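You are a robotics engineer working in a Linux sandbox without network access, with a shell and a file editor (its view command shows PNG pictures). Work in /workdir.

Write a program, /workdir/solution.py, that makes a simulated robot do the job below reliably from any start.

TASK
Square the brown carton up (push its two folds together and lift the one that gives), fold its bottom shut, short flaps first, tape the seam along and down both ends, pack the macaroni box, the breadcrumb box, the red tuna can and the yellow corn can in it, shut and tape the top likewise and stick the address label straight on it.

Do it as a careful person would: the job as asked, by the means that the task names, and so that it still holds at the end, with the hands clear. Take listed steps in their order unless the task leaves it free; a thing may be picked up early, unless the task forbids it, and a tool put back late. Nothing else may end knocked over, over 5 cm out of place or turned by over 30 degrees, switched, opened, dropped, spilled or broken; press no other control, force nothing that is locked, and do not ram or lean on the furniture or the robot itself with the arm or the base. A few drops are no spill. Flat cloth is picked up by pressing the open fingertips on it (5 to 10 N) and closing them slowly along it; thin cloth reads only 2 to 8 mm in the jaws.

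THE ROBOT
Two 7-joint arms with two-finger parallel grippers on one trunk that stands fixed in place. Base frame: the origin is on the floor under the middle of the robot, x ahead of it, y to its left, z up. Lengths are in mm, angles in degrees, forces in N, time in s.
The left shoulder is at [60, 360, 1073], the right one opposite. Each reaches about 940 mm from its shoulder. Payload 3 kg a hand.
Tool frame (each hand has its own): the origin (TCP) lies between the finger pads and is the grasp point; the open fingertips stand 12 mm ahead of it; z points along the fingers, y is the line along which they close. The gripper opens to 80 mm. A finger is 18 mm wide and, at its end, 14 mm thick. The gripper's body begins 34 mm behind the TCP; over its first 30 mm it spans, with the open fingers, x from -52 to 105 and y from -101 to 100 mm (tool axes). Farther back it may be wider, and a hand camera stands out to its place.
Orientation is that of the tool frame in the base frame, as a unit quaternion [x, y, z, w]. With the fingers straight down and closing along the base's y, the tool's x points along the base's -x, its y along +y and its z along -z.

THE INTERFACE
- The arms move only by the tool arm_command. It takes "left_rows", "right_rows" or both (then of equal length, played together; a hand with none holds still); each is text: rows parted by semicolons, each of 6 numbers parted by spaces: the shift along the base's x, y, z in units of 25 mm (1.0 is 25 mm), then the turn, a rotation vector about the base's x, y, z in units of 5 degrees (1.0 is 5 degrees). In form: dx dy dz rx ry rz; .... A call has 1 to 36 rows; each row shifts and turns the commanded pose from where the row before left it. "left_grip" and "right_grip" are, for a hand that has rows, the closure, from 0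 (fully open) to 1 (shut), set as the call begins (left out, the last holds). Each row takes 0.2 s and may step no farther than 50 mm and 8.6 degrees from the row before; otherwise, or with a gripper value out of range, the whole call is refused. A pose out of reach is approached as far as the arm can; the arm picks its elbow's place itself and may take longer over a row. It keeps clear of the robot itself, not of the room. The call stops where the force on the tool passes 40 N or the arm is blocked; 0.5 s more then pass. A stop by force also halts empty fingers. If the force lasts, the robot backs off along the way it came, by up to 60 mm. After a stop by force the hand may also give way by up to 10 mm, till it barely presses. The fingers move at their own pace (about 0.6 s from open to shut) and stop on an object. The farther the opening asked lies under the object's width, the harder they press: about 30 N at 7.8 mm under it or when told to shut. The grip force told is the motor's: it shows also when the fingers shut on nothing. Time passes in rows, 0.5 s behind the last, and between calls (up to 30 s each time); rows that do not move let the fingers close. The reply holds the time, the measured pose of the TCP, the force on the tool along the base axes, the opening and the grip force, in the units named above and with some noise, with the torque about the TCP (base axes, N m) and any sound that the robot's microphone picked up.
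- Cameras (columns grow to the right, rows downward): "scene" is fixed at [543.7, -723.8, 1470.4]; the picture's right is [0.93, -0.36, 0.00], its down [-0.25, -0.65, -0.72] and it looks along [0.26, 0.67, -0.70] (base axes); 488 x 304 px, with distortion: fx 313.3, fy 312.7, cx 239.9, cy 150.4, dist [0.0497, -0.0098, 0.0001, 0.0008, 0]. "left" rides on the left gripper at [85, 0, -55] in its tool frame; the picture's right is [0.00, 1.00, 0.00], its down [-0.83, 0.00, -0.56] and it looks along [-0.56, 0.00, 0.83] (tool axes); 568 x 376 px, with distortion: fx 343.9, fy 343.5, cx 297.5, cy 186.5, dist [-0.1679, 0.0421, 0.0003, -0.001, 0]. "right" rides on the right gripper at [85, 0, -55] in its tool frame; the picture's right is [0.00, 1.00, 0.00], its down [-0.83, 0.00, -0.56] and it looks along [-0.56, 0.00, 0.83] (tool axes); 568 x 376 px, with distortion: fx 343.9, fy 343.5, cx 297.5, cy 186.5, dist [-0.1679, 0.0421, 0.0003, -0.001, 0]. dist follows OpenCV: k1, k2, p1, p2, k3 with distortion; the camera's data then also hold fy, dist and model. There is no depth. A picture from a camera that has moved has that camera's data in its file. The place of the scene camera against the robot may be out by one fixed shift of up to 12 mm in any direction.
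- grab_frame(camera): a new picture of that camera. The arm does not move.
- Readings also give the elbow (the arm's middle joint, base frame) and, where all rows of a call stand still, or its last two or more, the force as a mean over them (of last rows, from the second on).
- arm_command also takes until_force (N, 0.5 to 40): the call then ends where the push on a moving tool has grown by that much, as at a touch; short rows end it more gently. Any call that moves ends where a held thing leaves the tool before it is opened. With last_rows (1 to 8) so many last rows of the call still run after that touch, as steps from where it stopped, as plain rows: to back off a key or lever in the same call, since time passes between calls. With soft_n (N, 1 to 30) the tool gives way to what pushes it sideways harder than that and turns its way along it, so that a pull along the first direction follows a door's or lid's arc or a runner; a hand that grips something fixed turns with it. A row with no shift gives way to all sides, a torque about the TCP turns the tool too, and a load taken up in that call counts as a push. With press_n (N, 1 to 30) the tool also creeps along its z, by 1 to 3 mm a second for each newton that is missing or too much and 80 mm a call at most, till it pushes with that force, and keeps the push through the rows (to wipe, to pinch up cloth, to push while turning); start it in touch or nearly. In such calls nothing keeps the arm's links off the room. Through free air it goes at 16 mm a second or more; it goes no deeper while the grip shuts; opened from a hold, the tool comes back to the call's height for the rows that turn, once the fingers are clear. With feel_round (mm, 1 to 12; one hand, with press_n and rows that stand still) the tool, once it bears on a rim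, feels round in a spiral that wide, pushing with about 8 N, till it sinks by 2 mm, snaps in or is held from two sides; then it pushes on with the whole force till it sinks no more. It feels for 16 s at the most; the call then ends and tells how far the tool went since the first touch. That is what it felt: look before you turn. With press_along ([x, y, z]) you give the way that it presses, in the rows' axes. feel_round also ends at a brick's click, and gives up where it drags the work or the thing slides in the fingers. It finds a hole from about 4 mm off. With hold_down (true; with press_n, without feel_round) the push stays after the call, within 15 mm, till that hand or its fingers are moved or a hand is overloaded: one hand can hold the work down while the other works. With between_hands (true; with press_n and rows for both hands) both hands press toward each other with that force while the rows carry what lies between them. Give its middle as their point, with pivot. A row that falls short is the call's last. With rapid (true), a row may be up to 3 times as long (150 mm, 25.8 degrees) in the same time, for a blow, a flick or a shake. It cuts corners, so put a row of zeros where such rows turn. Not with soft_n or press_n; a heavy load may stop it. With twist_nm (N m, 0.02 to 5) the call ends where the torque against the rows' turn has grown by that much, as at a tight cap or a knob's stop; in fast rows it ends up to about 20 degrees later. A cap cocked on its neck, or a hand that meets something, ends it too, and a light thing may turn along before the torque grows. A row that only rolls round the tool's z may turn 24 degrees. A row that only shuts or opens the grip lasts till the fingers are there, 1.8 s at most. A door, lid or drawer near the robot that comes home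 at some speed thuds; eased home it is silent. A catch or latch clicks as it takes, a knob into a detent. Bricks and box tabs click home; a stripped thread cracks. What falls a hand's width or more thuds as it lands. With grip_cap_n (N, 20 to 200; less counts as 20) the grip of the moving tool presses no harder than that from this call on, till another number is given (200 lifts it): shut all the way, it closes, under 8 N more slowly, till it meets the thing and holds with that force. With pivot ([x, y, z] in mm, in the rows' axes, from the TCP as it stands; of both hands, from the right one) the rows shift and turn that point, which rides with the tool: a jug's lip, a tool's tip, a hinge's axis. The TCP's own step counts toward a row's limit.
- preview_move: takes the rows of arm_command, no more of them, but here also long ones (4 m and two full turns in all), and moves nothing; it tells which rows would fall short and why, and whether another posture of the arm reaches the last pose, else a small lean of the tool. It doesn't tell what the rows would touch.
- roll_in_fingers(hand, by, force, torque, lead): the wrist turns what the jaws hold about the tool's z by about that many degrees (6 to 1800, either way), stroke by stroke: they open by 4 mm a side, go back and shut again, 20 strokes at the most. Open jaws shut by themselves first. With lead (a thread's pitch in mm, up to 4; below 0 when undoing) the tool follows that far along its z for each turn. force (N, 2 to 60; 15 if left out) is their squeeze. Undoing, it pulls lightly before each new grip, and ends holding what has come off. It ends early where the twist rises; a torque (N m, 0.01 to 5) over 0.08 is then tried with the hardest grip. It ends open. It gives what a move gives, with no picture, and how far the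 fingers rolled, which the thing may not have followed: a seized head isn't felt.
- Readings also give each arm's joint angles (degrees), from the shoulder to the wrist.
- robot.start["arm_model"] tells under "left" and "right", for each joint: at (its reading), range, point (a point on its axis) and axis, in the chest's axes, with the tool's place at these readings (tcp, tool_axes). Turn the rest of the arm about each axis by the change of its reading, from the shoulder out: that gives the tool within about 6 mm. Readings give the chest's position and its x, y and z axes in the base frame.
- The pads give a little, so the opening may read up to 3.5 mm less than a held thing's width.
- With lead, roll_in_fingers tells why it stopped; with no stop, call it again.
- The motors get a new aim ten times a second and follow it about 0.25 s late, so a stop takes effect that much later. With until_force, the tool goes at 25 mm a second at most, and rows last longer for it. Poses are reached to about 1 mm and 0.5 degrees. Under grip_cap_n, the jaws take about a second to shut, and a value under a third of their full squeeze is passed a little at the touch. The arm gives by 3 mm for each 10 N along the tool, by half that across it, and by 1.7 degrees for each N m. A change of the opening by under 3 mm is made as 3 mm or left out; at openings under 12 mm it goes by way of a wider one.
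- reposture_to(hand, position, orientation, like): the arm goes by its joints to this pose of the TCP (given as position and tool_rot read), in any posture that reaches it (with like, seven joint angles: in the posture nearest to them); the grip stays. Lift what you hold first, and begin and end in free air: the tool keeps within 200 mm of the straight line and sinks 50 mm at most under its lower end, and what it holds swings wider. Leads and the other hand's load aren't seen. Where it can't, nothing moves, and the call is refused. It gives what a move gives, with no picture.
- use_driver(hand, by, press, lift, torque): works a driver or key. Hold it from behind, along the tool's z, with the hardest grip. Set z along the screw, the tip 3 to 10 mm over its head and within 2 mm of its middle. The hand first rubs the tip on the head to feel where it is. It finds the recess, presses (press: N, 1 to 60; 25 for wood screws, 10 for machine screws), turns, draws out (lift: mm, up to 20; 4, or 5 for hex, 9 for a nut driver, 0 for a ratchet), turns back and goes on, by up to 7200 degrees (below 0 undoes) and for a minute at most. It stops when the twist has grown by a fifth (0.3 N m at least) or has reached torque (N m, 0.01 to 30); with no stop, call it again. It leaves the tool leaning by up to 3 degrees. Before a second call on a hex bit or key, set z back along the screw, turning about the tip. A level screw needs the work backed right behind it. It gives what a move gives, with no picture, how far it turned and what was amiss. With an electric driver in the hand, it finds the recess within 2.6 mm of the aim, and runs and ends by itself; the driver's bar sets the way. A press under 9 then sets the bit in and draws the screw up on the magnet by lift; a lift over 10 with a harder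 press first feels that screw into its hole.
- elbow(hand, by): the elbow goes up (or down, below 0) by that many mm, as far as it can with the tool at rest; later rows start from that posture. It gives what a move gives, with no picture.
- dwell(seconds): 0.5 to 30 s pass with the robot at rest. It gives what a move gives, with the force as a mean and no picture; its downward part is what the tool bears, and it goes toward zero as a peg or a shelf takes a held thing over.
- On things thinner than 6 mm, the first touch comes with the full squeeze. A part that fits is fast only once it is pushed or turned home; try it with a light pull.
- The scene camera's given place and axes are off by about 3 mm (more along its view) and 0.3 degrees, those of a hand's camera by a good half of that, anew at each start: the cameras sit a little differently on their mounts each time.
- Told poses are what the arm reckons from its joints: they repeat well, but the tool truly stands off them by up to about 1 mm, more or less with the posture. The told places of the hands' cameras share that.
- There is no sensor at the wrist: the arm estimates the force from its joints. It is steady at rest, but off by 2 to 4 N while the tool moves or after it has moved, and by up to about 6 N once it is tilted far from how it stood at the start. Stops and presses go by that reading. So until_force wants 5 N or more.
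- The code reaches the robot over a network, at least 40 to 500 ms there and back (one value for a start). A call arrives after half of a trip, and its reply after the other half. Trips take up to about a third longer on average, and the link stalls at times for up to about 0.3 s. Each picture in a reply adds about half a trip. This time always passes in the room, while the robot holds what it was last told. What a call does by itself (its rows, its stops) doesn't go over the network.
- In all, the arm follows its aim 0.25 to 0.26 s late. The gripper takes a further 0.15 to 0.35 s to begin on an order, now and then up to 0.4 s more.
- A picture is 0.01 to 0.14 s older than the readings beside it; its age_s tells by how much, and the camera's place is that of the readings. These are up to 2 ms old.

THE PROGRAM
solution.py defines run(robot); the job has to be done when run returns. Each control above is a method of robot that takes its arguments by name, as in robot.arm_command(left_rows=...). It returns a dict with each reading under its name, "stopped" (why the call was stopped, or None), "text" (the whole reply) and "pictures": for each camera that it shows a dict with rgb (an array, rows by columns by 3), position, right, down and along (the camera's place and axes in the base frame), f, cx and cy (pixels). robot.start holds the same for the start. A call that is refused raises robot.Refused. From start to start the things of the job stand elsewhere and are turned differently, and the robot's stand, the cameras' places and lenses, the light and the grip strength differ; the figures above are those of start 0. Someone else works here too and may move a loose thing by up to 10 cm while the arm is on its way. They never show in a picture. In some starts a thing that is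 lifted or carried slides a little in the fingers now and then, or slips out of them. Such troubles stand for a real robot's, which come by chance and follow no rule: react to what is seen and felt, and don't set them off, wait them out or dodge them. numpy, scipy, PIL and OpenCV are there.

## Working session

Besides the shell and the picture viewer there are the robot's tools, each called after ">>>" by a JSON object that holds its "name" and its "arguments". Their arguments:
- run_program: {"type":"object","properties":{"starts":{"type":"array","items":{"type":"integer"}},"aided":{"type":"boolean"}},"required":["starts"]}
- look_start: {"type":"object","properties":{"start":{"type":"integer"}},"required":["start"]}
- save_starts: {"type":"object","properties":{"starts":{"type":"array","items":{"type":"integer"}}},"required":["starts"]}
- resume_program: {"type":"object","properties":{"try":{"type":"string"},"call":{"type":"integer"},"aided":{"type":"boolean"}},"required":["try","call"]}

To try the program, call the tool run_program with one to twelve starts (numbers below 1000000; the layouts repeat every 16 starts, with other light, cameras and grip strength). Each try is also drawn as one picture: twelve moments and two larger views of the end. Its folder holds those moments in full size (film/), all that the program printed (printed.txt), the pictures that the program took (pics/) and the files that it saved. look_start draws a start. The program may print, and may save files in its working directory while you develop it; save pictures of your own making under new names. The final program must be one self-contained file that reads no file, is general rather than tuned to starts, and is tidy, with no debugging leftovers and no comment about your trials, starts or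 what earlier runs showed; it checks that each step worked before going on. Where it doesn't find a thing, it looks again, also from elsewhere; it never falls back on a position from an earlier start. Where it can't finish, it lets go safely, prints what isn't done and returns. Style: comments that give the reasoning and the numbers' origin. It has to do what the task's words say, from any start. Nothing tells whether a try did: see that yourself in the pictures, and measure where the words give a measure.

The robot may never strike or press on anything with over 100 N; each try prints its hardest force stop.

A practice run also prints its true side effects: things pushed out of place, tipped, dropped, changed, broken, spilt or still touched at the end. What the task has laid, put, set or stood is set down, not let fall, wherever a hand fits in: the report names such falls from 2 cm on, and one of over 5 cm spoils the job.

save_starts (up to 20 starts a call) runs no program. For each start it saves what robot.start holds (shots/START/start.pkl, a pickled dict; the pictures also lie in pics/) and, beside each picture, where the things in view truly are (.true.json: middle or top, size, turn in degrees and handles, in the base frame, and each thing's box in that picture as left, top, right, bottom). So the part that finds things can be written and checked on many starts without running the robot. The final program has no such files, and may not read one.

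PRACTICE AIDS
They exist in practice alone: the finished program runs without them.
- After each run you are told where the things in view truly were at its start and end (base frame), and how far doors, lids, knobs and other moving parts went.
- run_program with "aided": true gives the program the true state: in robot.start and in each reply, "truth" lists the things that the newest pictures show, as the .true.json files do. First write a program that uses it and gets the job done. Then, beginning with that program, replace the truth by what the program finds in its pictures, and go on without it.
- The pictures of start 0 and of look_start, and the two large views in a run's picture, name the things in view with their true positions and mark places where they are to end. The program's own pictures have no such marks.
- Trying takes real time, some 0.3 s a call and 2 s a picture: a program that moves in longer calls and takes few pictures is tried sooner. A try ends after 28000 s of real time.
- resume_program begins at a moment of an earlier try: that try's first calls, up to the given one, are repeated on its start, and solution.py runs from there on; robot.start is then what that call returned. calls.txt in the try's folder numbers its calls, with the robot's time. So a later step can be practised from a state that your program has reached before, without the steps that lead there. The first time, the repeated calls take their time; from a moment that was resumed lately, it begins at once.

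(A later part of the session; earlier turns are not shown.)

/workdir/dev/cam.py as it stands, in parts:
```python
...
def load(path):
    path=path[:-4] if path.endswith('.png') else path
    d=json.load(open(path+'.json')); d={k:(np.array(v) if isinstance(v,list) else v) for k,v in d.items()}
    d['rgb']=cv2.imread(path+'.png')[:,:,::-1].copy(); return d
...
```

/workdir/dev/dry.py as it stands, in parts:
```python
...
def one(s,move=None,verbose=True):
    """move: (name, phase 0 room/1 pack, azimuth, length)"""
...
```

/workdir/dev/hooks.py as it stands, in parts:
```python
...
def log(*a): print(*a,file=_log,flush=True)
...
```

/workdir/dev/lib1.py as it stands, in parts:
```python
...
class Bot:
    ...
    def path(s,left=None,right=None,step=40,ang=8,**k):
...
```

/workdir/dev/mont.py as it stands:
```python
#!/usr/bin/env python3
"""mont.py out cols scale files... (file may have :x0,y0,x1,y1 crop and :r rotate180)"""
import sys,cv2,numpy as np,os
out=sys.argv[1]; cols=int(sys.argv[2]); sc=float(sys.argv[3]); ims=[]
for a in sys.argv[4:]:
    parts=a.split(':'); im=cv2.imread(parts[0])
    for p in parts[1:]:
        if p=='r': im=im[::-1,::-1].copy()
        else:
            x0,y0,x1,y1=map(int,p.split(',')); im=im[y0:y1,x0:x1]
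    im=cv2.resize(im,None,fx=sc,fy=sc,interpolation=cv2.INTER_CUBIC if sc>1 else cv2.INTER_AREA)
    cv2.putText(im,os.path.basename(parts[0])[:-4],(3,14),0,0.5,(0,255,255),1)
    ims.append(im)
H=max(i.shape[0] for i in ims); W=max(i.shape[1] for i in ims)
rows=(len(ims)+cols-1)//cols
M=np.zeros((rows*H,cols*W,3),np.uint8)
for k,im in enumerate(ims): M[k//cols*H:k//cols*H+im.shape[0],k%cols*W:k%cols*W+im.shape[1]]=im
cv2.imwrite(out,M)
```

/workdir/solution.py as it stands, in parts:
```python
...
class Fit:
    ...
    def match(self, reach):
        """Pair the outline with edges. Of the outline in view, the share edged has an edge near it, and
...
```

```bash
cd /workdir; awk '/^#3[6-9] |^#4[0-9] |^#5[0-9] |SEE goods brea|TRUTH/' runs/103_start600/log.txt | sed -n '/^#39/,/^#59/p' | sed -E 's/ T .* g([0-9.]+) q( -?[0-9]+){7}/ g\1/; s/ q[0-9.\/]+ ERR/ ERR/; s/SEE goods //; s/.*TRUTH.*(breadcrumb box[^;]*;).*/   \1/' | cut -c1-120; ls runs/103_start600/pics | grep png | tr '\n' ' '; echo; ls runs/103_start615/pics | grep png | tr '\n' ' '; grep TRUTH runs/103_start615/log.txt | tail -1 | grep -o -E "(macaroni|breadcrumb) box[^;]*"
```

```text
#39 t70 r travel_al:982 e3.2/0.2 845.7 -195.8 862.6 F -1.4 -0.7 0.3 g80.1 
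#39 t70 l travel_al:982 e2.2/0.5 518.4 296.8 1101.2 F -2.2 2.4 0.6 g80.1 
#40 pic right
   breadcrumb box [882, -182, 767] y9 t0;
brea [ 882.2 -182.9  750. ] y8.6  ERR [ 0.2 -0.9  0. ] -0.4
#41 t72 r pick:1044 e2.2/0.1 865.3 -190.2 809.6 F 0.6 -1.6 0.3 g66.1 
#42 t73 r pick:1045 e25.8/0.4 869.1 -188.3 802.6 F 1.8 -0.6 1.4 g65.8 stopped in row 1 (right hand): UF
#43 t75 r pick:1049 e1.0/0.4 843.6 -196.9 860.7 F 0.9 -0.6 -1.2 g66.1 
#44 t77 r travel_al:982 e1.2/0.6 843.7 -197.4 860.9 F 0.1 -1.3 -1.3 g80.1 
#44 t77 l travel_al:982 e0.3/0.2 519.8 295.7 1100.1 F -1.2 1.7 1.6 g80.1 
#45 pic right
   breadcrumb box [873, -246, 767] y7 t0;
brea [ 856.6 -248.9  750. ] y8.5  ERR [-16.4  -2.9   0. ] 1.5
#46 t84 l from_abov:915 e1.6/0.7 500.6 89.3 1128.7 F -1.1 0.3 1.8 g80.1 
#46 t84 r from_abov:915 e1.3/0.6 589.3 -379.4 1129.1 F 0.2 -0.9 0.3 g80.1 
#47 pic left
   breadcrumb box [873, -246, 767] y7 t0;
#48 pic right
   breadcrumb box [873, -246, 767] y7 t0;
brea [ 871.9 -246.9  750. ] y7.9  ERR [-1.1 -0.9  0. ] 0.9
#49 t90 r travel_al:982 e2.2/0.1 829.3 -252.1 874.8 F 0.0 -0.2 -1.2 g80.1 
#49 t90 l travel_al:982 e0.5/0.4 519.6 296.1 1100.1 F 0.3 1.3 -0.4 g80.1 
#50 pic right
   breadcrumb box [873, -246, 767] y7 t0;
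brea [ 873.  -246.6  750. ] y7.1  ERR [ 0.  -0.6  0. ] 0.1
#51 t92 r slide_goo:1134 e1.2/0.6 881.0 -244.7 810.2 F 0.3 0.8 -0.2 g0.0 
#52 t93 r slide_goo:1135 e10.7/0.4 882.7 -245.3 798.6 F -4.3 -0.3 17.0 g0.0 
#53 t96 r slide_goo:1136 e11.3/0.9 866.2 -254.2 798.7 F 5.3 1.1 14.2 g0.0 
#54 t97 r slide_goo:1140 e1.8/0.3 822.5 -261.2 874.7 F 0.7 -0.8 -1.3 g0.0 
#55 t99 r slide_goo:1141 e1.6/0.3 822.4 -260.9 875.0 F 0.1 -1.2 -1.0 g79.8 
#56 pic right
   breadcrumb box [854, -255, 767] y7 t0;
brea [ 854.2 -255.8  750. ] y6.9  ERR [ 0.2 -0.8  0. ] -0.1
#57 t100 r travel_al:982 e1.6/0.3 810.8 -261.1 871.3 F -0.1 0.0 -1.3 g79.8 
#57 t100 l travel_al:982 e0.3/0.3 520.3 295.8 1099.9 F -0.8 1.3 2.0 g80.1 
#58 pic right
   breadcrumb box [854, -255, 767] y7 t0;
brea [ 854.1 -255.8  750. ] y6.9  ERR [ 0.1 -0.8  0. ] -0.1
#59 t102 r slide_goo:1134 e0.5/0.3 862.8 -254.3 811.1 F -0.8 -1.8 -0.2 g0.0 
000_left.png 000_right.png 000_scene.png 002_left.png 003_right.png 006_left.png 019_left.png 020_right.png 023_left.png 036_left.png 037_right.png 039_right.png 047_left.png 048_right.png 051_right.png 057_right.png 060_left.png 061_right.png 064_right.png 071_right.png 073_right.png 081_right.png 083_right.png 090_right.png 093_right.png 100_right.png 102_right.png 110_right.png 111_left.png 112_right.png 113_scene.png 
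000_left.png 000_right.png 000_scene.png 002_left.png 003_right.png 006_left.png 019_left.png 020_right.png 022_right.png 030_left.png 031_right.png 034_right.png 047_left.png 048_right.png 051_right.png 058_right.png 061_right.png 069_right.png 078_left.png 079_right.png 081_right.png 084_left.png 085_right.png 087_right.png 090_left.png 091_right.png 093_right.png 096_left.png 097_right.png 099_right.png 102_left.png 103_right.png 105_right.png 108_left.png 109_right.png 111_right.png 114_left.png 115_right.png 116_left.png 117_right.png 118_scene.png breadcrumb box [824, -349, 767] y-94 t0
macaroni box [850, -242, 786] y-69 t18
```

```bash
cd /workdir; p=runs/103_start600/pics; q=runs/103_start615/pics; python3 dev/mont.py /tmp/m.png 3 0.8 $p/051_right.png $p/057_right.png $p/061_right.png $q/079_right.png $q/081_right.png $q/078_left.png; sed -n "$(grep -n '^def see_goods' solution.py | cut -d: -f1),+32p" solution.py; cat dev/vis.py | head -30
```

```text
def see_goods(views, name, guess=None):
    length, width, height = SIZES[name]
    if name in CANS:
        part, colours, yaws, behind = disc(vec(0, 0, 0), width / 2, (0, height)), ['metal'], [0], 0.4 * width
    else:
        part = box((-length / 2, length / 2), (-width / 2, width / 2), (0, height))
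        colours, yaws, behind = [COLOURS[name], 'not table'], [0, 90, 45, 135], 0     # glare can wash its colour out
    # It may be hidden in some of the pictures; then the others have to do, one by one.
    for some in [views] + [[view] for view in views if len(views) > 1]:
        guesses = patches(some, COLOURS[name], TABLE + height / 2, TABLE, yaws, behind)
        if guess:
            guesses = chain([guess], (spot for spot in guesses if np.linalg.norm(spot.origin - guess.origin) < 160))
        with suppress(NotSeen):
            return Block(best_fit(name, some, lambda: [part], colours, guesses).frame, SIZES[name], name in CANS)
    raise NotSeen('did not see the ' + name)


def see_gun(views, guess=None):
    """The tape gun by its red handle and hub: the handle's middle, x toward the roll. The handle alone
    would fit either way round, so the hub has to show too."""
    def shape(hub):
        return [box(*HANDLE), disc(ROLL, hub, (27.5, 28.5))]

    def shows_hub(gun):
        ring = disc(gun.point(*ROLL), 25, [28])
        return any(view.sample(view.masks['red'], [view.project(ring)]).mean() > 0.4 for view in views)

    guesses = chain([guess] if guess else [], patches(views, 'red', GUN_AXIS + 10, GUN_AXIS, range(0, 360, 30)))
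    return best_fit('the tape gun', views, shape, ['red'], guesses, [(36.5, 1)], 0.7, shows_hub).frame


def see_fallen_gun(views, near_edge):
    """The tape gun however it lies: its handle's middle, with the gun's pitch and its roll about the handle.
import sys,glob,json,pickle,os,time
os.chdir('/workdir'); sys.path.insert(0,'dev')
exec(''.join(open(f).read()+'\n' for f in sorted(glob.glob('src/[a-y]*.py'))))
from cam import load
np.set_printoptions(precision=1,suppress=True,linewidth=200)
def mkview(f,eyes,gap=80):
    c=load(f); h=f[:-4].split('_')[-1] if f.endswith('png') else f.split('_')[-1]; r={'pictures':{h:c}}
    for k in (L,R): r[k+'_position']=[0,0,3000]; r[k+'_tool_rot']=[0,1,0,0]; r[k+'_finger_gap']=gap
    if h!='scene':
        y=c['right']; x=-0.8288*c['down']-0.5595*c['along']; x/=np.linalg.norm(x); rot=np.column_stack([x,y,np.cross(x,y)])
        r[h+'_position']=c['position']-rot@CAMERA; r[h+'_tool_rot']=Rotation.from_matrix(rot).as_quat()
    H=Hands.__new__(Hands); H.last=r
    return eyes.view(c,h,H)
def draw(v,fits,scale=1,crop=False):
    im=np.ascontiguousarray(np.uint8(v.rgb[:,:,::-1])); im[v.open==0]=im[v.open==0]//2+[60,0,60]
    im=cv2.resize(im,None,fx=scale,fy=scale,interpolation=cv2.INTER_CUBIC); allp=[]
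    for f in fits:
        w,p,n=v.silhouette(f.parts(f.values))
        if not len(p): continue
        e,ok,fl=v.edges(f.colours,p,n,2); allp.append(p)
        for q,o in zip(p,ok): cv2.circle(im,tuple(int(t) for t in (q+0.5)*scale),1,(255,255,0) if o else (0,0,255),-1)
    return im
def sheet(ims,cols,out='/tmp/m.png'):
    H=max(i.shape[0] for i in ims); W=max(i.shape[1] for i in ims); M=np.zeros((-(-len(ims)//cols)*H,cols*W,3),np.uint8)
    for k,im in enumerate(ims): M[k//cols*H:k//cols*H+im.shape[0],k%cols*W:k%cols*W+im.shape[1]]=im
    cv2.imwrite(out,M)
def shot(s):
    T={}
    for f in glob.glob(f'shots/{s}/pics/*.true.json'):
        d=json.load(open(f)); d=d if isinstance(d,list) else d.get('things',d)
```

View /tmp/m.png

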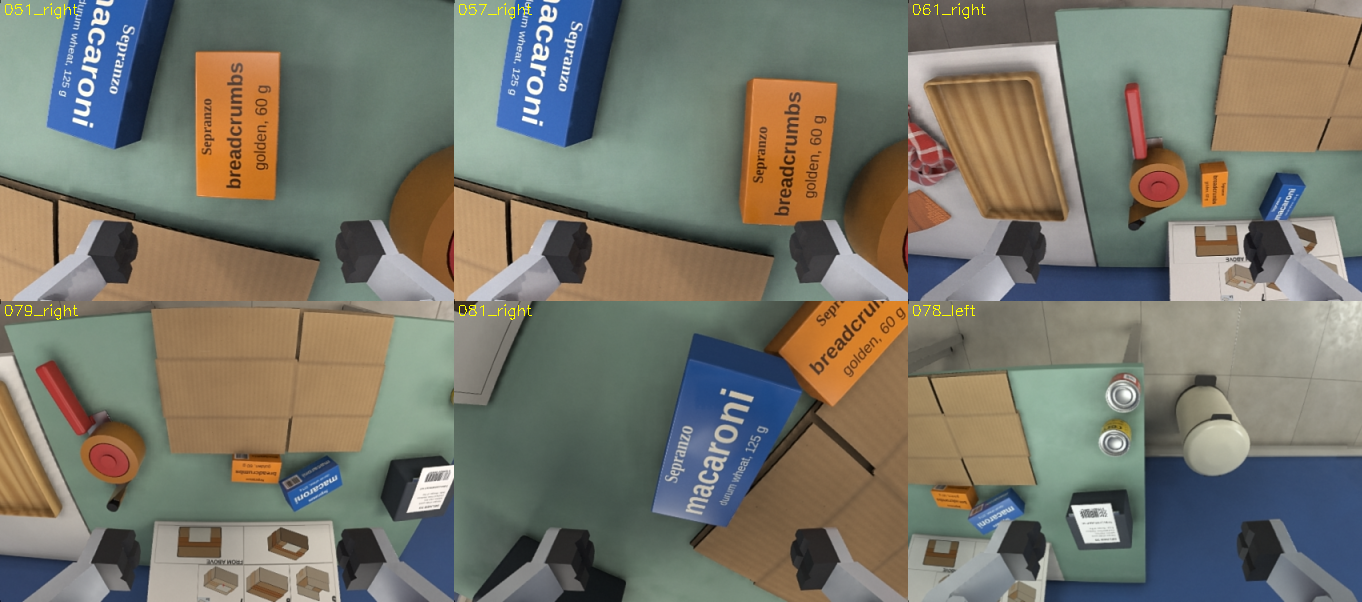

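```bash
cd /workdir; grep -E "SEE (flat|gun|label|goods (tuna|corn|maca))" runs/103_start600/log.txt | tail -6 | cut -c1-70; sed -n "$(grep -n '^class Job' src/j_job.py | cut -d: -f1),+16p" src/j_job.py; grep -n "^HOLDS" -B4 -A12 src/j_job.py; grep -n "def safe_height" -A4 src/j_job.py; grep -n "^def away" -A6 src/j_job.py; cat dev/d; head -40 dev/dry2.py | cut -c1-200
```

```text
SEE flat  [668.3 -75.2 750. ] y-1.2  q0.99/1.00/523 ERR [-0.4  0.8  0.
SEE goods maca [912.5 -89.6 750. ] y-6.4  q0.99/1.00/72 ERR [-0.5 -1.6
SEE goods tuna [643.3 180.6 750. ] y89.6  q1.00/1.00/41 ERR [-0.7 -0.4
SEE goods corn [584.1 241.7 750. ] y98.6  q1.00/1.00/54 ERR [0.1 0.7 0
SEE gun  [ 718.1 -398.8  779. ] y6.2 [37.3] q0.96/0.99/170 ERR [ 0.1 -
SEE label  [701.  219.5 825. ] y15.9  q0.94/1.00/49 ERR [-0.2  0.2  0.
class Job:
    """The steps of the job, and what is known of the table."""

    def __init__(self, robot):
        self.hands, self.eyes = Hands(robot), Eyes()
        self.things = {}            # Blocks by name: the goods, and what else a hand has to keep off
        self.set_out = {}           # where goods have been set down to wait
        self.near_edge = self.left_edge = None
        self.flat = None            # the middle of the flat carton
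        self.fold = None            # where its left fold is to lie for squaring
        self.work = None            # where the carton is worked on from then on: the middle of its foot
        self.carton = None          # the squared carton: the middle of its rim, x along the seam
        self.label = None
        self.gun = None             # where it lies, if that is known
        self.gun_home = None        # where the gun was taken from, before any slip

    def steps(self):
1-# How the goods are held for packing: the hand, its lean, the fingertips' depth under the top and distance
2-# from the middle, and how much the hand swerves to the left as it leaves.
3:HOLDS = {MACARONI: (R, 33, 12, 15, 0), BREADCRUMBS: (R, 33, 11, 22, 0), TUNA: (L, 28, 12, 0, 0.5), CORN: (L, 10, 12, 0, 0.5)}
4-# How the tape gun is held: how far ahead of the handle's middle, and the hand's lean.
5-GUN_GRIP, GUN_LEAN = 56, -18
6-
7-
8-def from_side(frame, hand, x, out, up, pitch, edge=-1, yaw=0):
9-    """The hand comes from its own side, camera on top, with the fingers pitch degrees under the level.
10-    out is counted from the frame toward that side."""
11-    return frame.tip((x, SIDE[hand] * out, up), yaw - 90 * SIDE[hand], 90 - pitch, edge=edge)
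12-
13-
14-def away(pose, by, aside):
15-    """On the way back from a grasp: along the fingers, and a share of that to the left."""
74:    def safe_height(self):
75-        """Over the goods, the gun and the feeder, and over the carton's flaps once it stands."""
76-        return (self.carton.origin[2] if self.carton else TABLE) + 150
77-
78-    def from_above(self, see, *known, which=(L, R)):
14:def away(pose, by, aside):
15-    """On the way back from a grasp: along the fingers, and a share of that to the left."""
16-    return shifted(backed(pose, by), aside * by * Y)
17-
18-
19-def on_handle(gun, up=0, lean=GUN_LEAN):
20-    """On the tape gun's handle, near the heavy roll. A weak grip would let the gun droop until the handle's
#!/bin/bash
# parallel dry run, terse
cd /workdir
for i in ${@:-0 1 2 3 4 5 6 7 8 9 10 11 12 13 14 15}; do echo $i; done | xargs -P 2 -I{} sh -c 'python3 dev/dry.py {} > /tmp/dry_{}.txt 2>&1'
for i in ${@:-0 1 2 3 4 5 6 7 8 9 10 11 12 13 14 15}; do grep -v "near tape roll 3\|near [a-z ]* [1-9] " /tmp/dry_$i.txt | sed 's/ cpu[0-9]*//; s/\.\]/]/g; s/\. / /g; s/  */ /g' | cut -c1-${W:-170}; done
"""dry2.py name phase layouts...: dry runs with a displaced thing"""
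import sys; a=sys.argv[1:]; sys.argv=['x']; sys.path.insert(0,'/workdir/dev')
import dry
name={'t':dry.TUNA,'c':dry.CORN,'m':dry.MACARONI,'b':dry.BREADCRUMBS}[a[0]]
for s in map(int,a[2:]):
    r=[dry.one(s,(name,int(a[1]),az,90),False) for az in range(0,360,30)]
    print('layout',s,''.join({None:'.',True:'o',False:'X'}[x] for x in r),flush=True)
```

```bash
cd /workdir; cat dev/dry.py | cut -c1-230; grep -E "SEE flat" runs/103_start600/log.txt | cut -c1-50; grep -E "TRUTH" runs/103_start600/log.txt | tail -2 | grep -o "brown carton \[[^;]*"; grep "slide_fla" runs/103_start600/log.txt | cut -c1-70
```

```text
"""kinematic dry run of the job over layouts: reach and clearance"""
import inspect,sys,glob,json,pickle,os
os.chdir('/workdir')
src=''.join(open(f).read()+'\n' for f in sorted(glob.glob('src/[a-y]_*.py'))).replace("raise Slipped('the carton was no longer between the hands')",'pass')
exec(src)
OFF=src[:src.index('# How the goods are held')].count('\n')
np.set_printoptions(precision=0,suppress=True,linewidth=200)
from scipy.spatial import cKDTree
TN={MACARONI:'macaroni box',BREADCRUMBS:'breadcrumb box',TUNA:'red tuna can',CORN:'yellow corn can'}
EDGE=[255,91,250,335,36,150,235,70,320,200,135,235,55,175,195,135]
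def layout(s):
    if os.path.exists('dev/layouts.json'): return json.load(open('dev/layouts.json'))[str(s)]
    T={}
    for f in glob.glob(f'shots/{s}/pics/*.true.json'):
        d=json.load(open(f)); d=d if isinstance(d,list) else d.get('things',d)
        for t in d: T[t['name']]=t
    T.setdefault('brown carton',{'centre':[723,{4:-322,9:-215,14:-218}.get(s,0),752],'yaw':-90})
    y=T['brown carton']['centre'][1]
    T.setdefault('address label',{'centre':[848,y+270,825],'yaw':-90})
    T.setdefault('red tape gun',{'handles':[[658,y-405,779]],'yaw':10})
    return T
class Fake:
    Refused=type('Refused',(Exception,),{})
    def __init__(s,start):
        s.start=start; s.arms={h:Arm(start,h) for h in (L,R)}; s.q={h:s.arms[h].at.copy() for h in (L,R)}
        s.p={h:(np.array(start[h+'_position']),Rotation.from_quat(start[h+'_tool_rot']).as_matrix()) for h in (L,R)}
        s.g={L:80,R:80}; s.t=0; s.notes={}; s.job=None; s.held=None; s.calls=0; s.pics=0
    def note(s,k,v,extra=''):
        f=sys._getframe(); names=[]
        while f:
            if 'self' in f.f_locals and isinstance(f.f_locals['self'],Job) and not f.f_code.co_name.startswith('<'): names.append('%s:%d'%(f.f_code.co_name,f.f_lineno-OFF))
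            f=f.f_back
        k=(names[-1].split(':')[0]+'/'+names[0] if names else '',k)
        if k not in s.notes or v<s.notes[k][0]: s.notes[k]=(v,extra)
    def reply(s,stop=None):
        r={'stopped':stop,'text':'heard: snap rip','t':s.t,'pictures':{L:None,R:None}}; s.calls+=1
        for h in (L,R):
            r[h+'_position']=s.p[h][0]+(4*Y if any(f.function=='lift_fold' for f in inspect.stack(0)[:6]) and not any(f.function=='travel' for f in inspect.stack(0)[:6]) else 0); r[h+'_tool_rot']=Rotation.from_matrix(s.p[h][1]).as
        return r
    def grab_frame(s,camera): s.pics+=1; return s.reply()
    def reposture_to(s,hand,position,orientation,like): s.q[hand]=np.array(like); s.t+=3; return s.reply()
    def dwell(s,seconds): s.t+=seconds; return s.reply()
    def arm_command(s,**k):
        rows={h:[np.array(r.split(),float) for r in k[h+'_rows'].split(';')] for h in (L,R) if h+'_rows' in k}
        s.t+=0.9
        for h in rows:
            if h+'_grip' in k:
                s.g[h]=80*(1-k[h+'_grip'])
                if s.held and s.hh==h:
                    t=W[s.held]; p0,r0=s.at; dr=s.p[h][1]@r0.T; o=s.p[h][0]+dr@(t.origin-p0)
                    W[s.held]=t.at(Frame(o,azimuth(dr@t.rot[:,0]))); s.held=None
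                if s.g[h]==0:
                    s.g[h]=3
                    for n,t in W.items():
                        if np.linalg.norm(t.point(0,0,t.size[2])-s.p[h][0])<32 and s.p[h][0][2]-12<t.origin[2]+t.size[2]: s.g[h]=t.size[1]; s.held=n; s.hh=h; s.at=s.p[h]
                    if s.job.gun and np.linalg.norm(s.job.gun.point(GUN_GRIP,0,0)-s.p[h][0])<20: s.g[h]=22
        for i in range(len(next(iter(rows.values())))):
            s.t+=max(0.2,max(np.linalg.norm(rows[h][i][:3]) for h in rows)) if 'until_force' in k else 0.2
            for h in rows:
                r=rows[h][i]; assert np.linalg.norm(r[:3])<=2 and np.linalg.norm(r[3:])*5<=8.6
                s.p[h]=(s.p[h][0]+r[:3]*25,Rotation.from_rotvec(np.radians(r[3:]*5)).as_matrix()@s.p[h][1])
                q=s.q[h].copy(); q[2]+=0.15*(10-q[2]); q[0]+=0.1*(-SIDE[h]*azimuth(s.p[h][0]-SHOULDER[h])-q[0])
                s.q[h],e=s.arms[h].solve(*s.p[h],q)
                if e>1: s.note('IK '+h,-e,'%s q%s'%(s.p[h][0],s.q[h]))
                P=hand_points(s.p[h],s.g[h])+(8*Z if k.get('until_force')==8 else 0)
                for n,t in s.job.things.items():
                    if n in('carton','flat') or n.startswith('flaps') or (n in SIZES and s.g[h]==t.size[1] and n==s.held): continue
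                    if np.linalg.norm(t.point(0,0,t.size[2])-s.p[h][0])<(60 if n in SIZES else 110) and (n in SIZES or (n,h) in (('gun',R),('feeder',L)) and s.step in('tape the bottom','tape the top','stick the label on')): contin
                    if n in('gun','tape roll') and s.g[h]==22: continue
                    d=t.distance(P)
                    if d<4: s.note('%s near %s'%(h,n),d,'%s'%s.p[h][0])
            if np.linalg.norm(s.p[L][0]-s.p[R][0])<300:
                d=cKDTree(hand_points(s.p[L],s.g[L])).query(hand_points(s.p[R],s.g[R]))[0].min()
                if d<20 and s.step not in ('shut the bottom','shut the top','stick the label on') or d<3: s.note('hands',d,'%s %s'%(s.p[L][0],s.p[R][0]))
        if k.get('until_force')==6: s.p[R]=(s.p[R][0]+Z*12,s.p[R][1]); return s.reply('touch')
        if k.get('until_force')==8: s.p[L]=(s.p[L][0]+Z*8,s.p[L][1]); return s.reply('touch')
        return s.reply()

def one(s,move=None,verbose=True):
    """move: (name, phase 0 room/1 pack, azimuth, length)"""
    global W,see_table,see_flat,see_goods,see_gun,see_label,see_carton,see_tube,shows_tape,shows_short_flaps_down,area_inside
    T=layout(s)
    W={n:Block(Frame(vec(*T[TN[n]]['centre'])-Z*SIZES[n][2]/2,T[TN[n]]['yaw']),SIZES[n],n in CANS) for n in SIZES}
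    def see_table(v): return 548.,EDGE[s]
    def see_flat(v,g=None):
        t=T['brown carton']; return g or Frame((t['centre'][0],t['centre'][1],TABLE),t['yaw']+90).moved(0,-75,0)
    def see_goods(v,n,g=None): return W[n]
    def see_gun(v,g=None): t=T['red tape gun']; return g or Frame(t['handles'][0],t['yaw'])
    def see_label(v,g=None): t=T['address label']; return g or Frame(t['centre'],t['yaw']+90).moved(-57,0,0)
    def see_carton(v,g,*f): g.shear=0; g.right_flap=-47; return g
    see_tube=see_carton

    def shows_tape(*a): return True
    def shows_short_flaps_down(*a): return True
    def area_inside(*a): return 9999
    Job.look=lambda j,h: j.hands.call('grab_frame',camera=h)
    f=Fake(pickle.load(open(f'shots/{s}/start.pkl','rb'))); job=f.job=Job(f); acts=[]; todo=[move] if move else []
    def wrap(n):
        o=getattr(job,n)
        def w(*a,**k):
            nm=a[1]
            r=o(*a,**k)
            acts.append('%s %s >%s'%({'shift_goods':'shif','slide_goods':'pull'}[n],nm[:4],job.things[nm].origin[:2])); return r
        setattr(job,n,w)
    wrap('shift_goods'); wrap('slide_goods')
    odr=job.drag_carton
    def dr(g,*a):
        if np.linalg.norm(g.origin-job.carton.origin)>20: acts.append('drag %s'%(g.origin-job.carton.origin)[:2])
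        odr(g,*a)
    job.drag_carton=dr
    ost=job.still_there
    def st(h,n):
        fr=sys._getframe(1)
        if fr.f_code.co_name=='slide_goods':
            if f.g[h]==80 and np.linalg.norm(job.things[n].origin-fr.f_locals['thing'].origin)>1: W[n]=job.things[n]
        if todo and todo[0][0]==n and todo[0][1]==bool(job.carton):
            _,_,a,l=todo.pop(); t=W[n].at(Frame(W[n].origin+l*heading(a),W[n].yaw)); o=t.outline()
            others=[th for k,th in job.things.items() if k!=n and not k.startswith('flaps') and not(k=='flat' and job.carton)]
            if min(th.distance(o) for th in others)<5 or o[:,0].min()<548 or o[:,1].max()>EDGE[s] or o[:,0].max()>1000: raise KeyError
            acts.append('MOVED %s>%s'%(W[n].origin[:2],t.origin[:2])); W[n]=t
        return ost(h,n)
    job.still_there=st
    osl=job.slide_flat
    def sl(goal):
        a=job.flat; p=Frame((goal.origin[0],a.origin[1],TABLE)); d={}
        for u,v in ((a,p),(p,goal)):
            for t in np.linspace(0,1,8):
                B=job.things['flat'].at(Frame(u.origin+t*(v.origin-u.origin),u.yaw+t*(v.yaw-u.yaw)))
                for n,th in job.things.items():
                    if n!='flat': d[n]=min(d.get(n,99),B.distance(th.outline()))
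        acts.append('slide %s y%.0f %s'%((goal.origin-a.origin)[:2],a.yaw,{n[:4]:int(x) for n,x in d.items() if x<6} or '')); osl(goal)
    job.slide_flat=sl
    ok=True; t0=time.process_time()
    for i,(name,step) in enumerate(job.steps()):
        f.step=name
        if move and i in (1,2,3,4,5,6,7,8):
            job.carton=job.work.moved(0,0,UPRIGHT_RIM-TABLE); job.things.pop('flat',0); continue
        if move and i>12: break
        try: step()
        except Trouble as e: acts.append('FAILED %s: %s'%(name,e)); ok=False; break
        except KeyError:
            if move: return None
            raise
    if todo: return None
    if verbose or not ok: print('layout',s,move or '','t%.0f'%f.t,f.calls,f.pics,'cpu%.0f'%(time.process_time()-t0),'work',job.work.origin[:2],'; '.join(acts),flush=True)
    if verbose:
        for k,(v,x) in f.notes.items(): print('    ',*k,'%.0f'%v,x)
    return ok
import time; WIDE=4
if __name__=='__main__':
    for s in map(int,sys.argv[1:] or range(16)): one(s)
SEE flat  [ 699.4 -122.6  750. ] y-4.5  q0.96/1.00
SEE flat  [ 699.3 -122.3  750. ] y-4.5  q0.96/1.00
SEE flat  [ 699.3 -122.4  750. ] y-4.5  q0.97/1.00
SEE flat  [ 698.5 -124.1  750. ] y-4.4  q0.97/1.00
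SEE flat  [668.3 -75.2 750. ] y-1.2  q0.99/1.00/52
brown carton [670, -1, 752] y-91 t0
brown carton [670, -1, 752] y-91 t0
#32 t55 r slide_fla:1228 e0.7/0.2 698.8 -123.5 791.9 F 1.0 -2.3 -1.1 T
#33 t56 r slide_fla:1229 e12.9/0.2 698.4 -124.0 774.9 F 0.2 -1.2 0.4 T
#34 t59 r slide_fla:1232 e4.7/0.3 666.3 -74.1 774.6 F -1.6 -4.2 8.8 T 
#35 t60 r slide_fla:1234 e1.7/0.4 666.1 -72.8 798.9 F 0.4 -1.6 0.8 T 0
```

```bash
cd /workdir; nproc; cat > /tmp/t1.py <<'E'
import sys; sys.argv=['x']; sys.path.insert(0,'/workdir/dev')
import dry,time
t=time.time(); print(dry.one(8,(dry.BREADCRUMBS,0,-98,65),True),time.time()-t)
E
python3 /tmp/t1.py | cut -c1-600 | head -5
```

```text
2
layout 8 ('breadcrumb box', 0, -98, 65) t282 144 36 cpu3 work [668. -48.] shif tuna >[601. 188.]; shif corn >[586. 278.]; slide [-33.   3.] y-4 ; MOVED [ 882. -182.]>[ 873. -246.]; shif brea >[ 828. -193.]; shif maca >[ 828. -193.]
     make_room/pick:213 left near feeder 3 [649. 137. 782.]
     make_room/pick:215 left near feeder 3 [649. 137. 790.]
     make_room/shift_goods:255 left near feeder 3 [601. 188. 782.]
     pack_corn/pick:213 left near feeder 4 [586. 279. 792.]
```

```bash
cd /workdir; ls dev/layouts.json; python3 - <<'E'
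import re,glob,json
out={}
TN={'maca':('macaroni box',40),'brea':('breadcrumb box',34),'tuna':('red tuna can',38),'corn':('yellow corn can',42)}
import numpy as np
for f in sorted(glob.glob('runs/*/log.txt'),reverse=True):
    s=int(f.split('start')[1].split('/')[0])%16
    if str(s) in out: continue
    txt=open(f).read()
    if not txt.startswith('STEP 0'): continue
    def g(tag):
        m=re.search('SEE '+tag+r' *\[([^\]]*)\] y(-?[\d.]+)',txt); return [float(x) for x in m.group(1).split()],float(m.group(2))
    try:
        T={}
        for k,(n,h) in TN.items():
            p,y=g('goods '+k); T[n]={'centre':[p[0],p[1],750+h/2],'yaw':y}
        p,y=g('flat'); a=np.radians(y); T['brown carton']={'centre':[p[0]-75*np.sin(a),p[1]+75*np.cos(a),752],'yaw':y-90}
        p,y=g('gun'); T['red tape gun']={'handles':[p],'yaw':y}
        p,y=g('label'); a=np.radians(y); T['address label']={'centre':[p[0]+57*np.cos(a),p[1]+57*np.sin(a),825],'yaw':y-90}
        out[str(s)]=T
    except Exception as e: print(f,e)
print(sorted(map(int,out)))
import os
if os.path.exists('dev/layouts.json'):
    old=json.load(open('dev/layouts.json'))
    for k in out: print(k,np.round(np.array(out[k]['red tape gun']['handles'][0])-old[k]['red tape gun']['handles'][0]),end=' ')
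json.dump(out,open('dev/layouts.json','w'))
E
python3 /tmp/t1.py | cut -c1-600 | head -3
```

```text
[0, 1, 2, 3, 4, 5, 6, 7, 8, 9, 10, 11, 12, 13, 14, 15]
layout 8 ('breadcrumb box', 0, -98, 65) t133 83 24 cpu3 work [668. -44.] shif tuna >[646. 178.]; shif corn >[586. 238.]; slide [-31.  49.] y-4 {'tape': 0}; MOVED [ 882. -184.]>[ 873. -248.]; pull brea >[ 856. -258.]; pull brea >[ 866. -241.]; pull brea >[ 856. -258.]; pull brea >[ 866. -241.]; pull brea >[ 856. -258.]; FAILED make room for the carton: found no way to move the breadcrumb box
     make_room/pick:213 left near feeder 4 [648. 136. 782.]
     make_room/pick:215 left near feeder 4 [648. 136. 790.]ls: cannot access 'dev/layouts.json': No such file or directory
```

```bash
cd /workdir; python3 - <<'E'
import re,glob,collections
seen=set(); c=collections.defaultdict(list); runs=set()
for f in sorted(glob.glob('runs/*/log.txt')):
    n=int(f.split('/')[1][:3])
    if n<55: continue
    txt=open(f).read()
    if txt.startswith('STEP 0'): runs.add(f)
    step=''
    for l in txt.split('\n'):
        if l.startswith('STEP'): step=l.split(' ',2)[2][:9]
        m=re.match(r'#\d+ t(\d+) (\w) (\w+):\d+ e\S+ (\S+) (\S+) (\S+) .*row (\d+) \((\w).*left the tool',l)
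        if m and m.group(2)==m.group(8):
            k=(f.split('start')[1],step,m.group(3),m.group(1))
            if k in seen: continue
            seen.add(k); c[step,m.group(3)].append('%s@%.0f'%(m.group(7),float(m.group(6))-750))
print(len(runs))
for k in sorted(c): print(k,len(c[k]),' '.join(c[k]))
E
sed -n "$(grep -n '^class Fit' solution.py | cut -d: -f1),$(grep -n '^def see_table' solution.py | cut -d: -f1)p" solution.py
```

```text
80
('', 'gun_to_ho') 1 13@66
('', 'run') 2 2@59 2@281
('', 'swivel_gu') 1 10@194
('', 'topple_gu') 2 11@68 11@68
('make room', 'pick') 4 5@113 5@112 5@98 4@96
('make room', 'shift_goo') 7 12@134 23@150 12@150 16@149 5@56 4@150 4@149
('pack the ', 'pick') 9 5@110 5@110 5@92 6@116 5@109 5@109 5@108 6@99 5@95
('pack the ', 'shift_goo') 1 6@222
('shut the ', 'gun_to_ca') 1 4@220
('tape the ', 'gun_to_ca') 7 5@259 5@64 5@259 4@213 5@65 7@65 11@337
('tape the ', 'gun_to_ho') 8 19@183 32@68 18@237 35@66 21@66 14@65 21@116 31@181
('tape the ', 'run_gun') 1 9@290
('tape the ', 'take_gun') 1 4@118
('tape the ', 'tape') 1 25@219
class Fit:
    """A shape, moved about on its level until its outline lies on the edges of its colours.

    shape(*extras) gives convex parts in its own axes; extras are (expected value, spread).
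    """

    def __init__(self, views, shape, colours, guess, extras=(), reaches=(24, 12, 6, 4)):
        self.views, self.shape, self.colours, self.z = views, shape, colours, guess.origin[2]
        expected, spreads = np.array([(guess.origin[0], 30), (guess.origin[1], 30), (guess.yaw, 20), *extras]).T
        self.values = expected
        for reach in reaches:
            matches = self.match(reach)
            for _ in range(3):
                # Gauss-Newton steps, in which far-off matches count for little.
                misses = self.misses(self.values, matches)
                slopes = np.array([self.misses(self.values + step, matches) - misses
                                   for step in 0.1 * np.eye(len(expected))]) / 0.1
                weighted = slopes / (1 + (4 * misses / reach) ** 2)
                self.values = self.values - np.linalg.solve(weighted @ slopes.T + np.diag(spreads ** -2),
                                                            weighted @ misses + (self.values - expected) / spreads ** 2)
        self.match(2)
        self.frame, self.extras = self.place(self.values), self.values[3:]

    def place(self, values):
        return Frame((values[0], values[1], self.z), values[2])

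    def parts(self, values):
        frame = self.place(values)
        return [part @ frame.rot.T + frame.origin for part in self.shape(*values[3:])]

    def match(self, reach):
        """Pair the outline with edges. Of the outline in view, the share edged has an edge near it, and
        the share filled has the colour inside it."""
        matches, counts = [], np.zeros(3)
        for view in self.views:
            weights, pixels, normals = view.silhouette(self.parts(self.values))
            if len(pixels):
                edge, found, filled = view.edges(self.colours, pixels, normals, reach)
                matches.append((view, weights[found], normals[found], (pixels + edge[:, None] * normals)[found]))
                counts += len(found), found.sum(), filled.sum()
        self.points = counts[0]
        self.edged, self.filled = counts[1:] / max(counts[0], 30)
        return matches

    def misses(self, values, matches):
        corners = np.vstack(self.parts(values))
        return np.concatenate([[]] + [((view.project(weights @ corners) - goals) * normals).sum(1)
                                      for view, weights, normals, goals in matches])


class Eyes:
    """The hands' cameras. Each sits up to 4 mm off its told place, which its own fingers show."""

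    def __init__(self):
        self.tints, self.fingers = {}, {L: [], R: []}

    def view(self, picture, camera, hands):
        hands = {h: (hands.pose(h), hands.gap(h)) for h in (L, R)}
        if camera not in self.tints:
            self.tints[camera] = View.tint(picture)
        view = View(picture, self.tints[camera], hands.values())
        if camera in hands:
            pose, gap = hands[camera]
            if gap > 78:
                self.fingers[camera].append([view.finger(pose, side, gap) for side in (1, -1)])
            (left, _), (right, _) = np.median(self.fingers[camera], 0)
            seen = vec(9, (left - right) / 2, np.median(np.array(self.fingers[camera])[..., 1]))
            # With the camera in its told place, the pads end at y = 49.4 and z = 9.9.
            view.position += pose[1] @ (vec(9, 0, 9.9) - CAMERA - 2 * 49.4 / (left + right) * (seen - CAMERA))
        return view


class NotSeen(Trouble):
    """The pictures don't show a thing, or not in the state that was expected."""


def best_fit(what, views, shape, colours, guesses, extras=(), least=0.55, holds=lambda frame: True):
    """The best Fit from these first guesses for whose place holds is true; one that leaves no doubt ends the search."""
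    best = None
    for guess in guesses:
        fit = Fit(views, shape, colours, guess, extras)
        if fit.filled > 0.75 and fit.edged > (best.edged if best else least) and holds(fit.frame):
            best = fit
            if fit.edged > (1 + least) / 2:
                break
    if best is None:
        raise NotSeen('did not see ' + what)
    return best


def patches(views, colour, z, level, yaws, behind=0):
    """Guesses from the patches of a colour that would lie over the table at the height z. Where the
    colour is on a thing's side, its middle lies some way behind the patch."""
    for view in views:
        for spot in [spot for spot in view.spots(colour, z) if 450 < spot[0] < 1020 and abs(spot[1]) < 800][:6]:
            x, y, _ = spot + behind * heading(azimuth(spot - view.position))
            yield from (Frame((x, y, level), yaw) for yaw in yaws)


def around(guess):
    """The guess, then places up to 100 mm from it."""
    return [guess] + [guess.moved(*by * heading(a), yaw) for by, yaw in ((40, 0), (40, 20), (40, -20), (85, 0))
                      for a in range(0, 360, 60)]


def see_table(views):
```

```bash
cd /workdir; ls; ls dev src; cat dev/final; wc -l src/*; diff -r src /tmp/src_bak_1735 | head -40
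```

```text
__pycache__
dev
pics
runs
shots
solution.py
src
start0
dev:
align.py
armgap.py
b
cam.py
d
dry.py
dry2.py
e1.py
e10.py
e2.py
e3.py
e4.py
e5.py
e6.py
e7.py
e8.py
e9.py
ends.py
f1.py
f2.py
f3.py
f4.py
f5.py
f6.py
f7.py
f8.py
final
g
g1.py
g2.py
g3.py
g4.py
g5.py
g6.py
g7.py
g8.py
gapfn.py
h1.py
h2.py
h3.py
h4.py
h5.py
h6.py
h7.py
hooks.py
i1.py
i2.py
i3.py
i4.py
i5.py
i6.py
i7.py
i8.py
i9.py
j1.py
j2.py
j3.py
j4.py
j5.py
j6.py
k1.py
k2.py
k3.py
k4.py
k5.py
k6.py
kin.py
last
lay.py
layouts.json
lib0.py
lib1.py
m1.py
m10.py
m2.py
m3.py
m4.py
m5.py
m9.py
mont.py
n1.py
p.py
pf.py
pn
qs.py
rep.py
s
stubs.py
sum
t
tab.py
top
vis.py
x1.py

src:
a_base.py
b_model.py
c_sight.py
d_find.py
doc.txt
j_job.py
z_main.py
#!/usr/bin/env python3
"""final: build the final solution.py"""
import glob
s=open('/workdir/src/doc.txt').read()+'\n\n'.join(open(f).read() for f in sorted(glob.glob('/workdir/src/[a-z]_*.py')))
compile(s,'solution.py','exec'); open('/workdir/solution.py','w').write(s)
print(len(s.split('\n')),'lines, longest',max(map(len,s.split('\n'))))
  325 src/a_base.py
   82 src/b_model.py
  217 src/c_sight.py
  200 src/d_find.py
    8 src/doc.txt
 1028 src/j_job.py
   12 src/z_main.py
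 1872 total
diff -r src/j_job.py /tmp/src_bak_1735/j_job.py
756,758c756,757
<         hands, home, start = self.hands, self.gun_home, gun.moved(0, 0, 35 * sind(gun.pitch))
<         # Any farther out or to the right, the arm could not hold it upright.
<         goal = Frame((self.near_edge + 55, max(home.origin[1] + 20, -600), GUN_AXIS + 6), -5)
---
>         hands = self.hands
>         start, goal = gun.moved(0, 0, 35 * sind(gun.pitch)), self.gun_home.moved(-50, 30, 6, -15)
```

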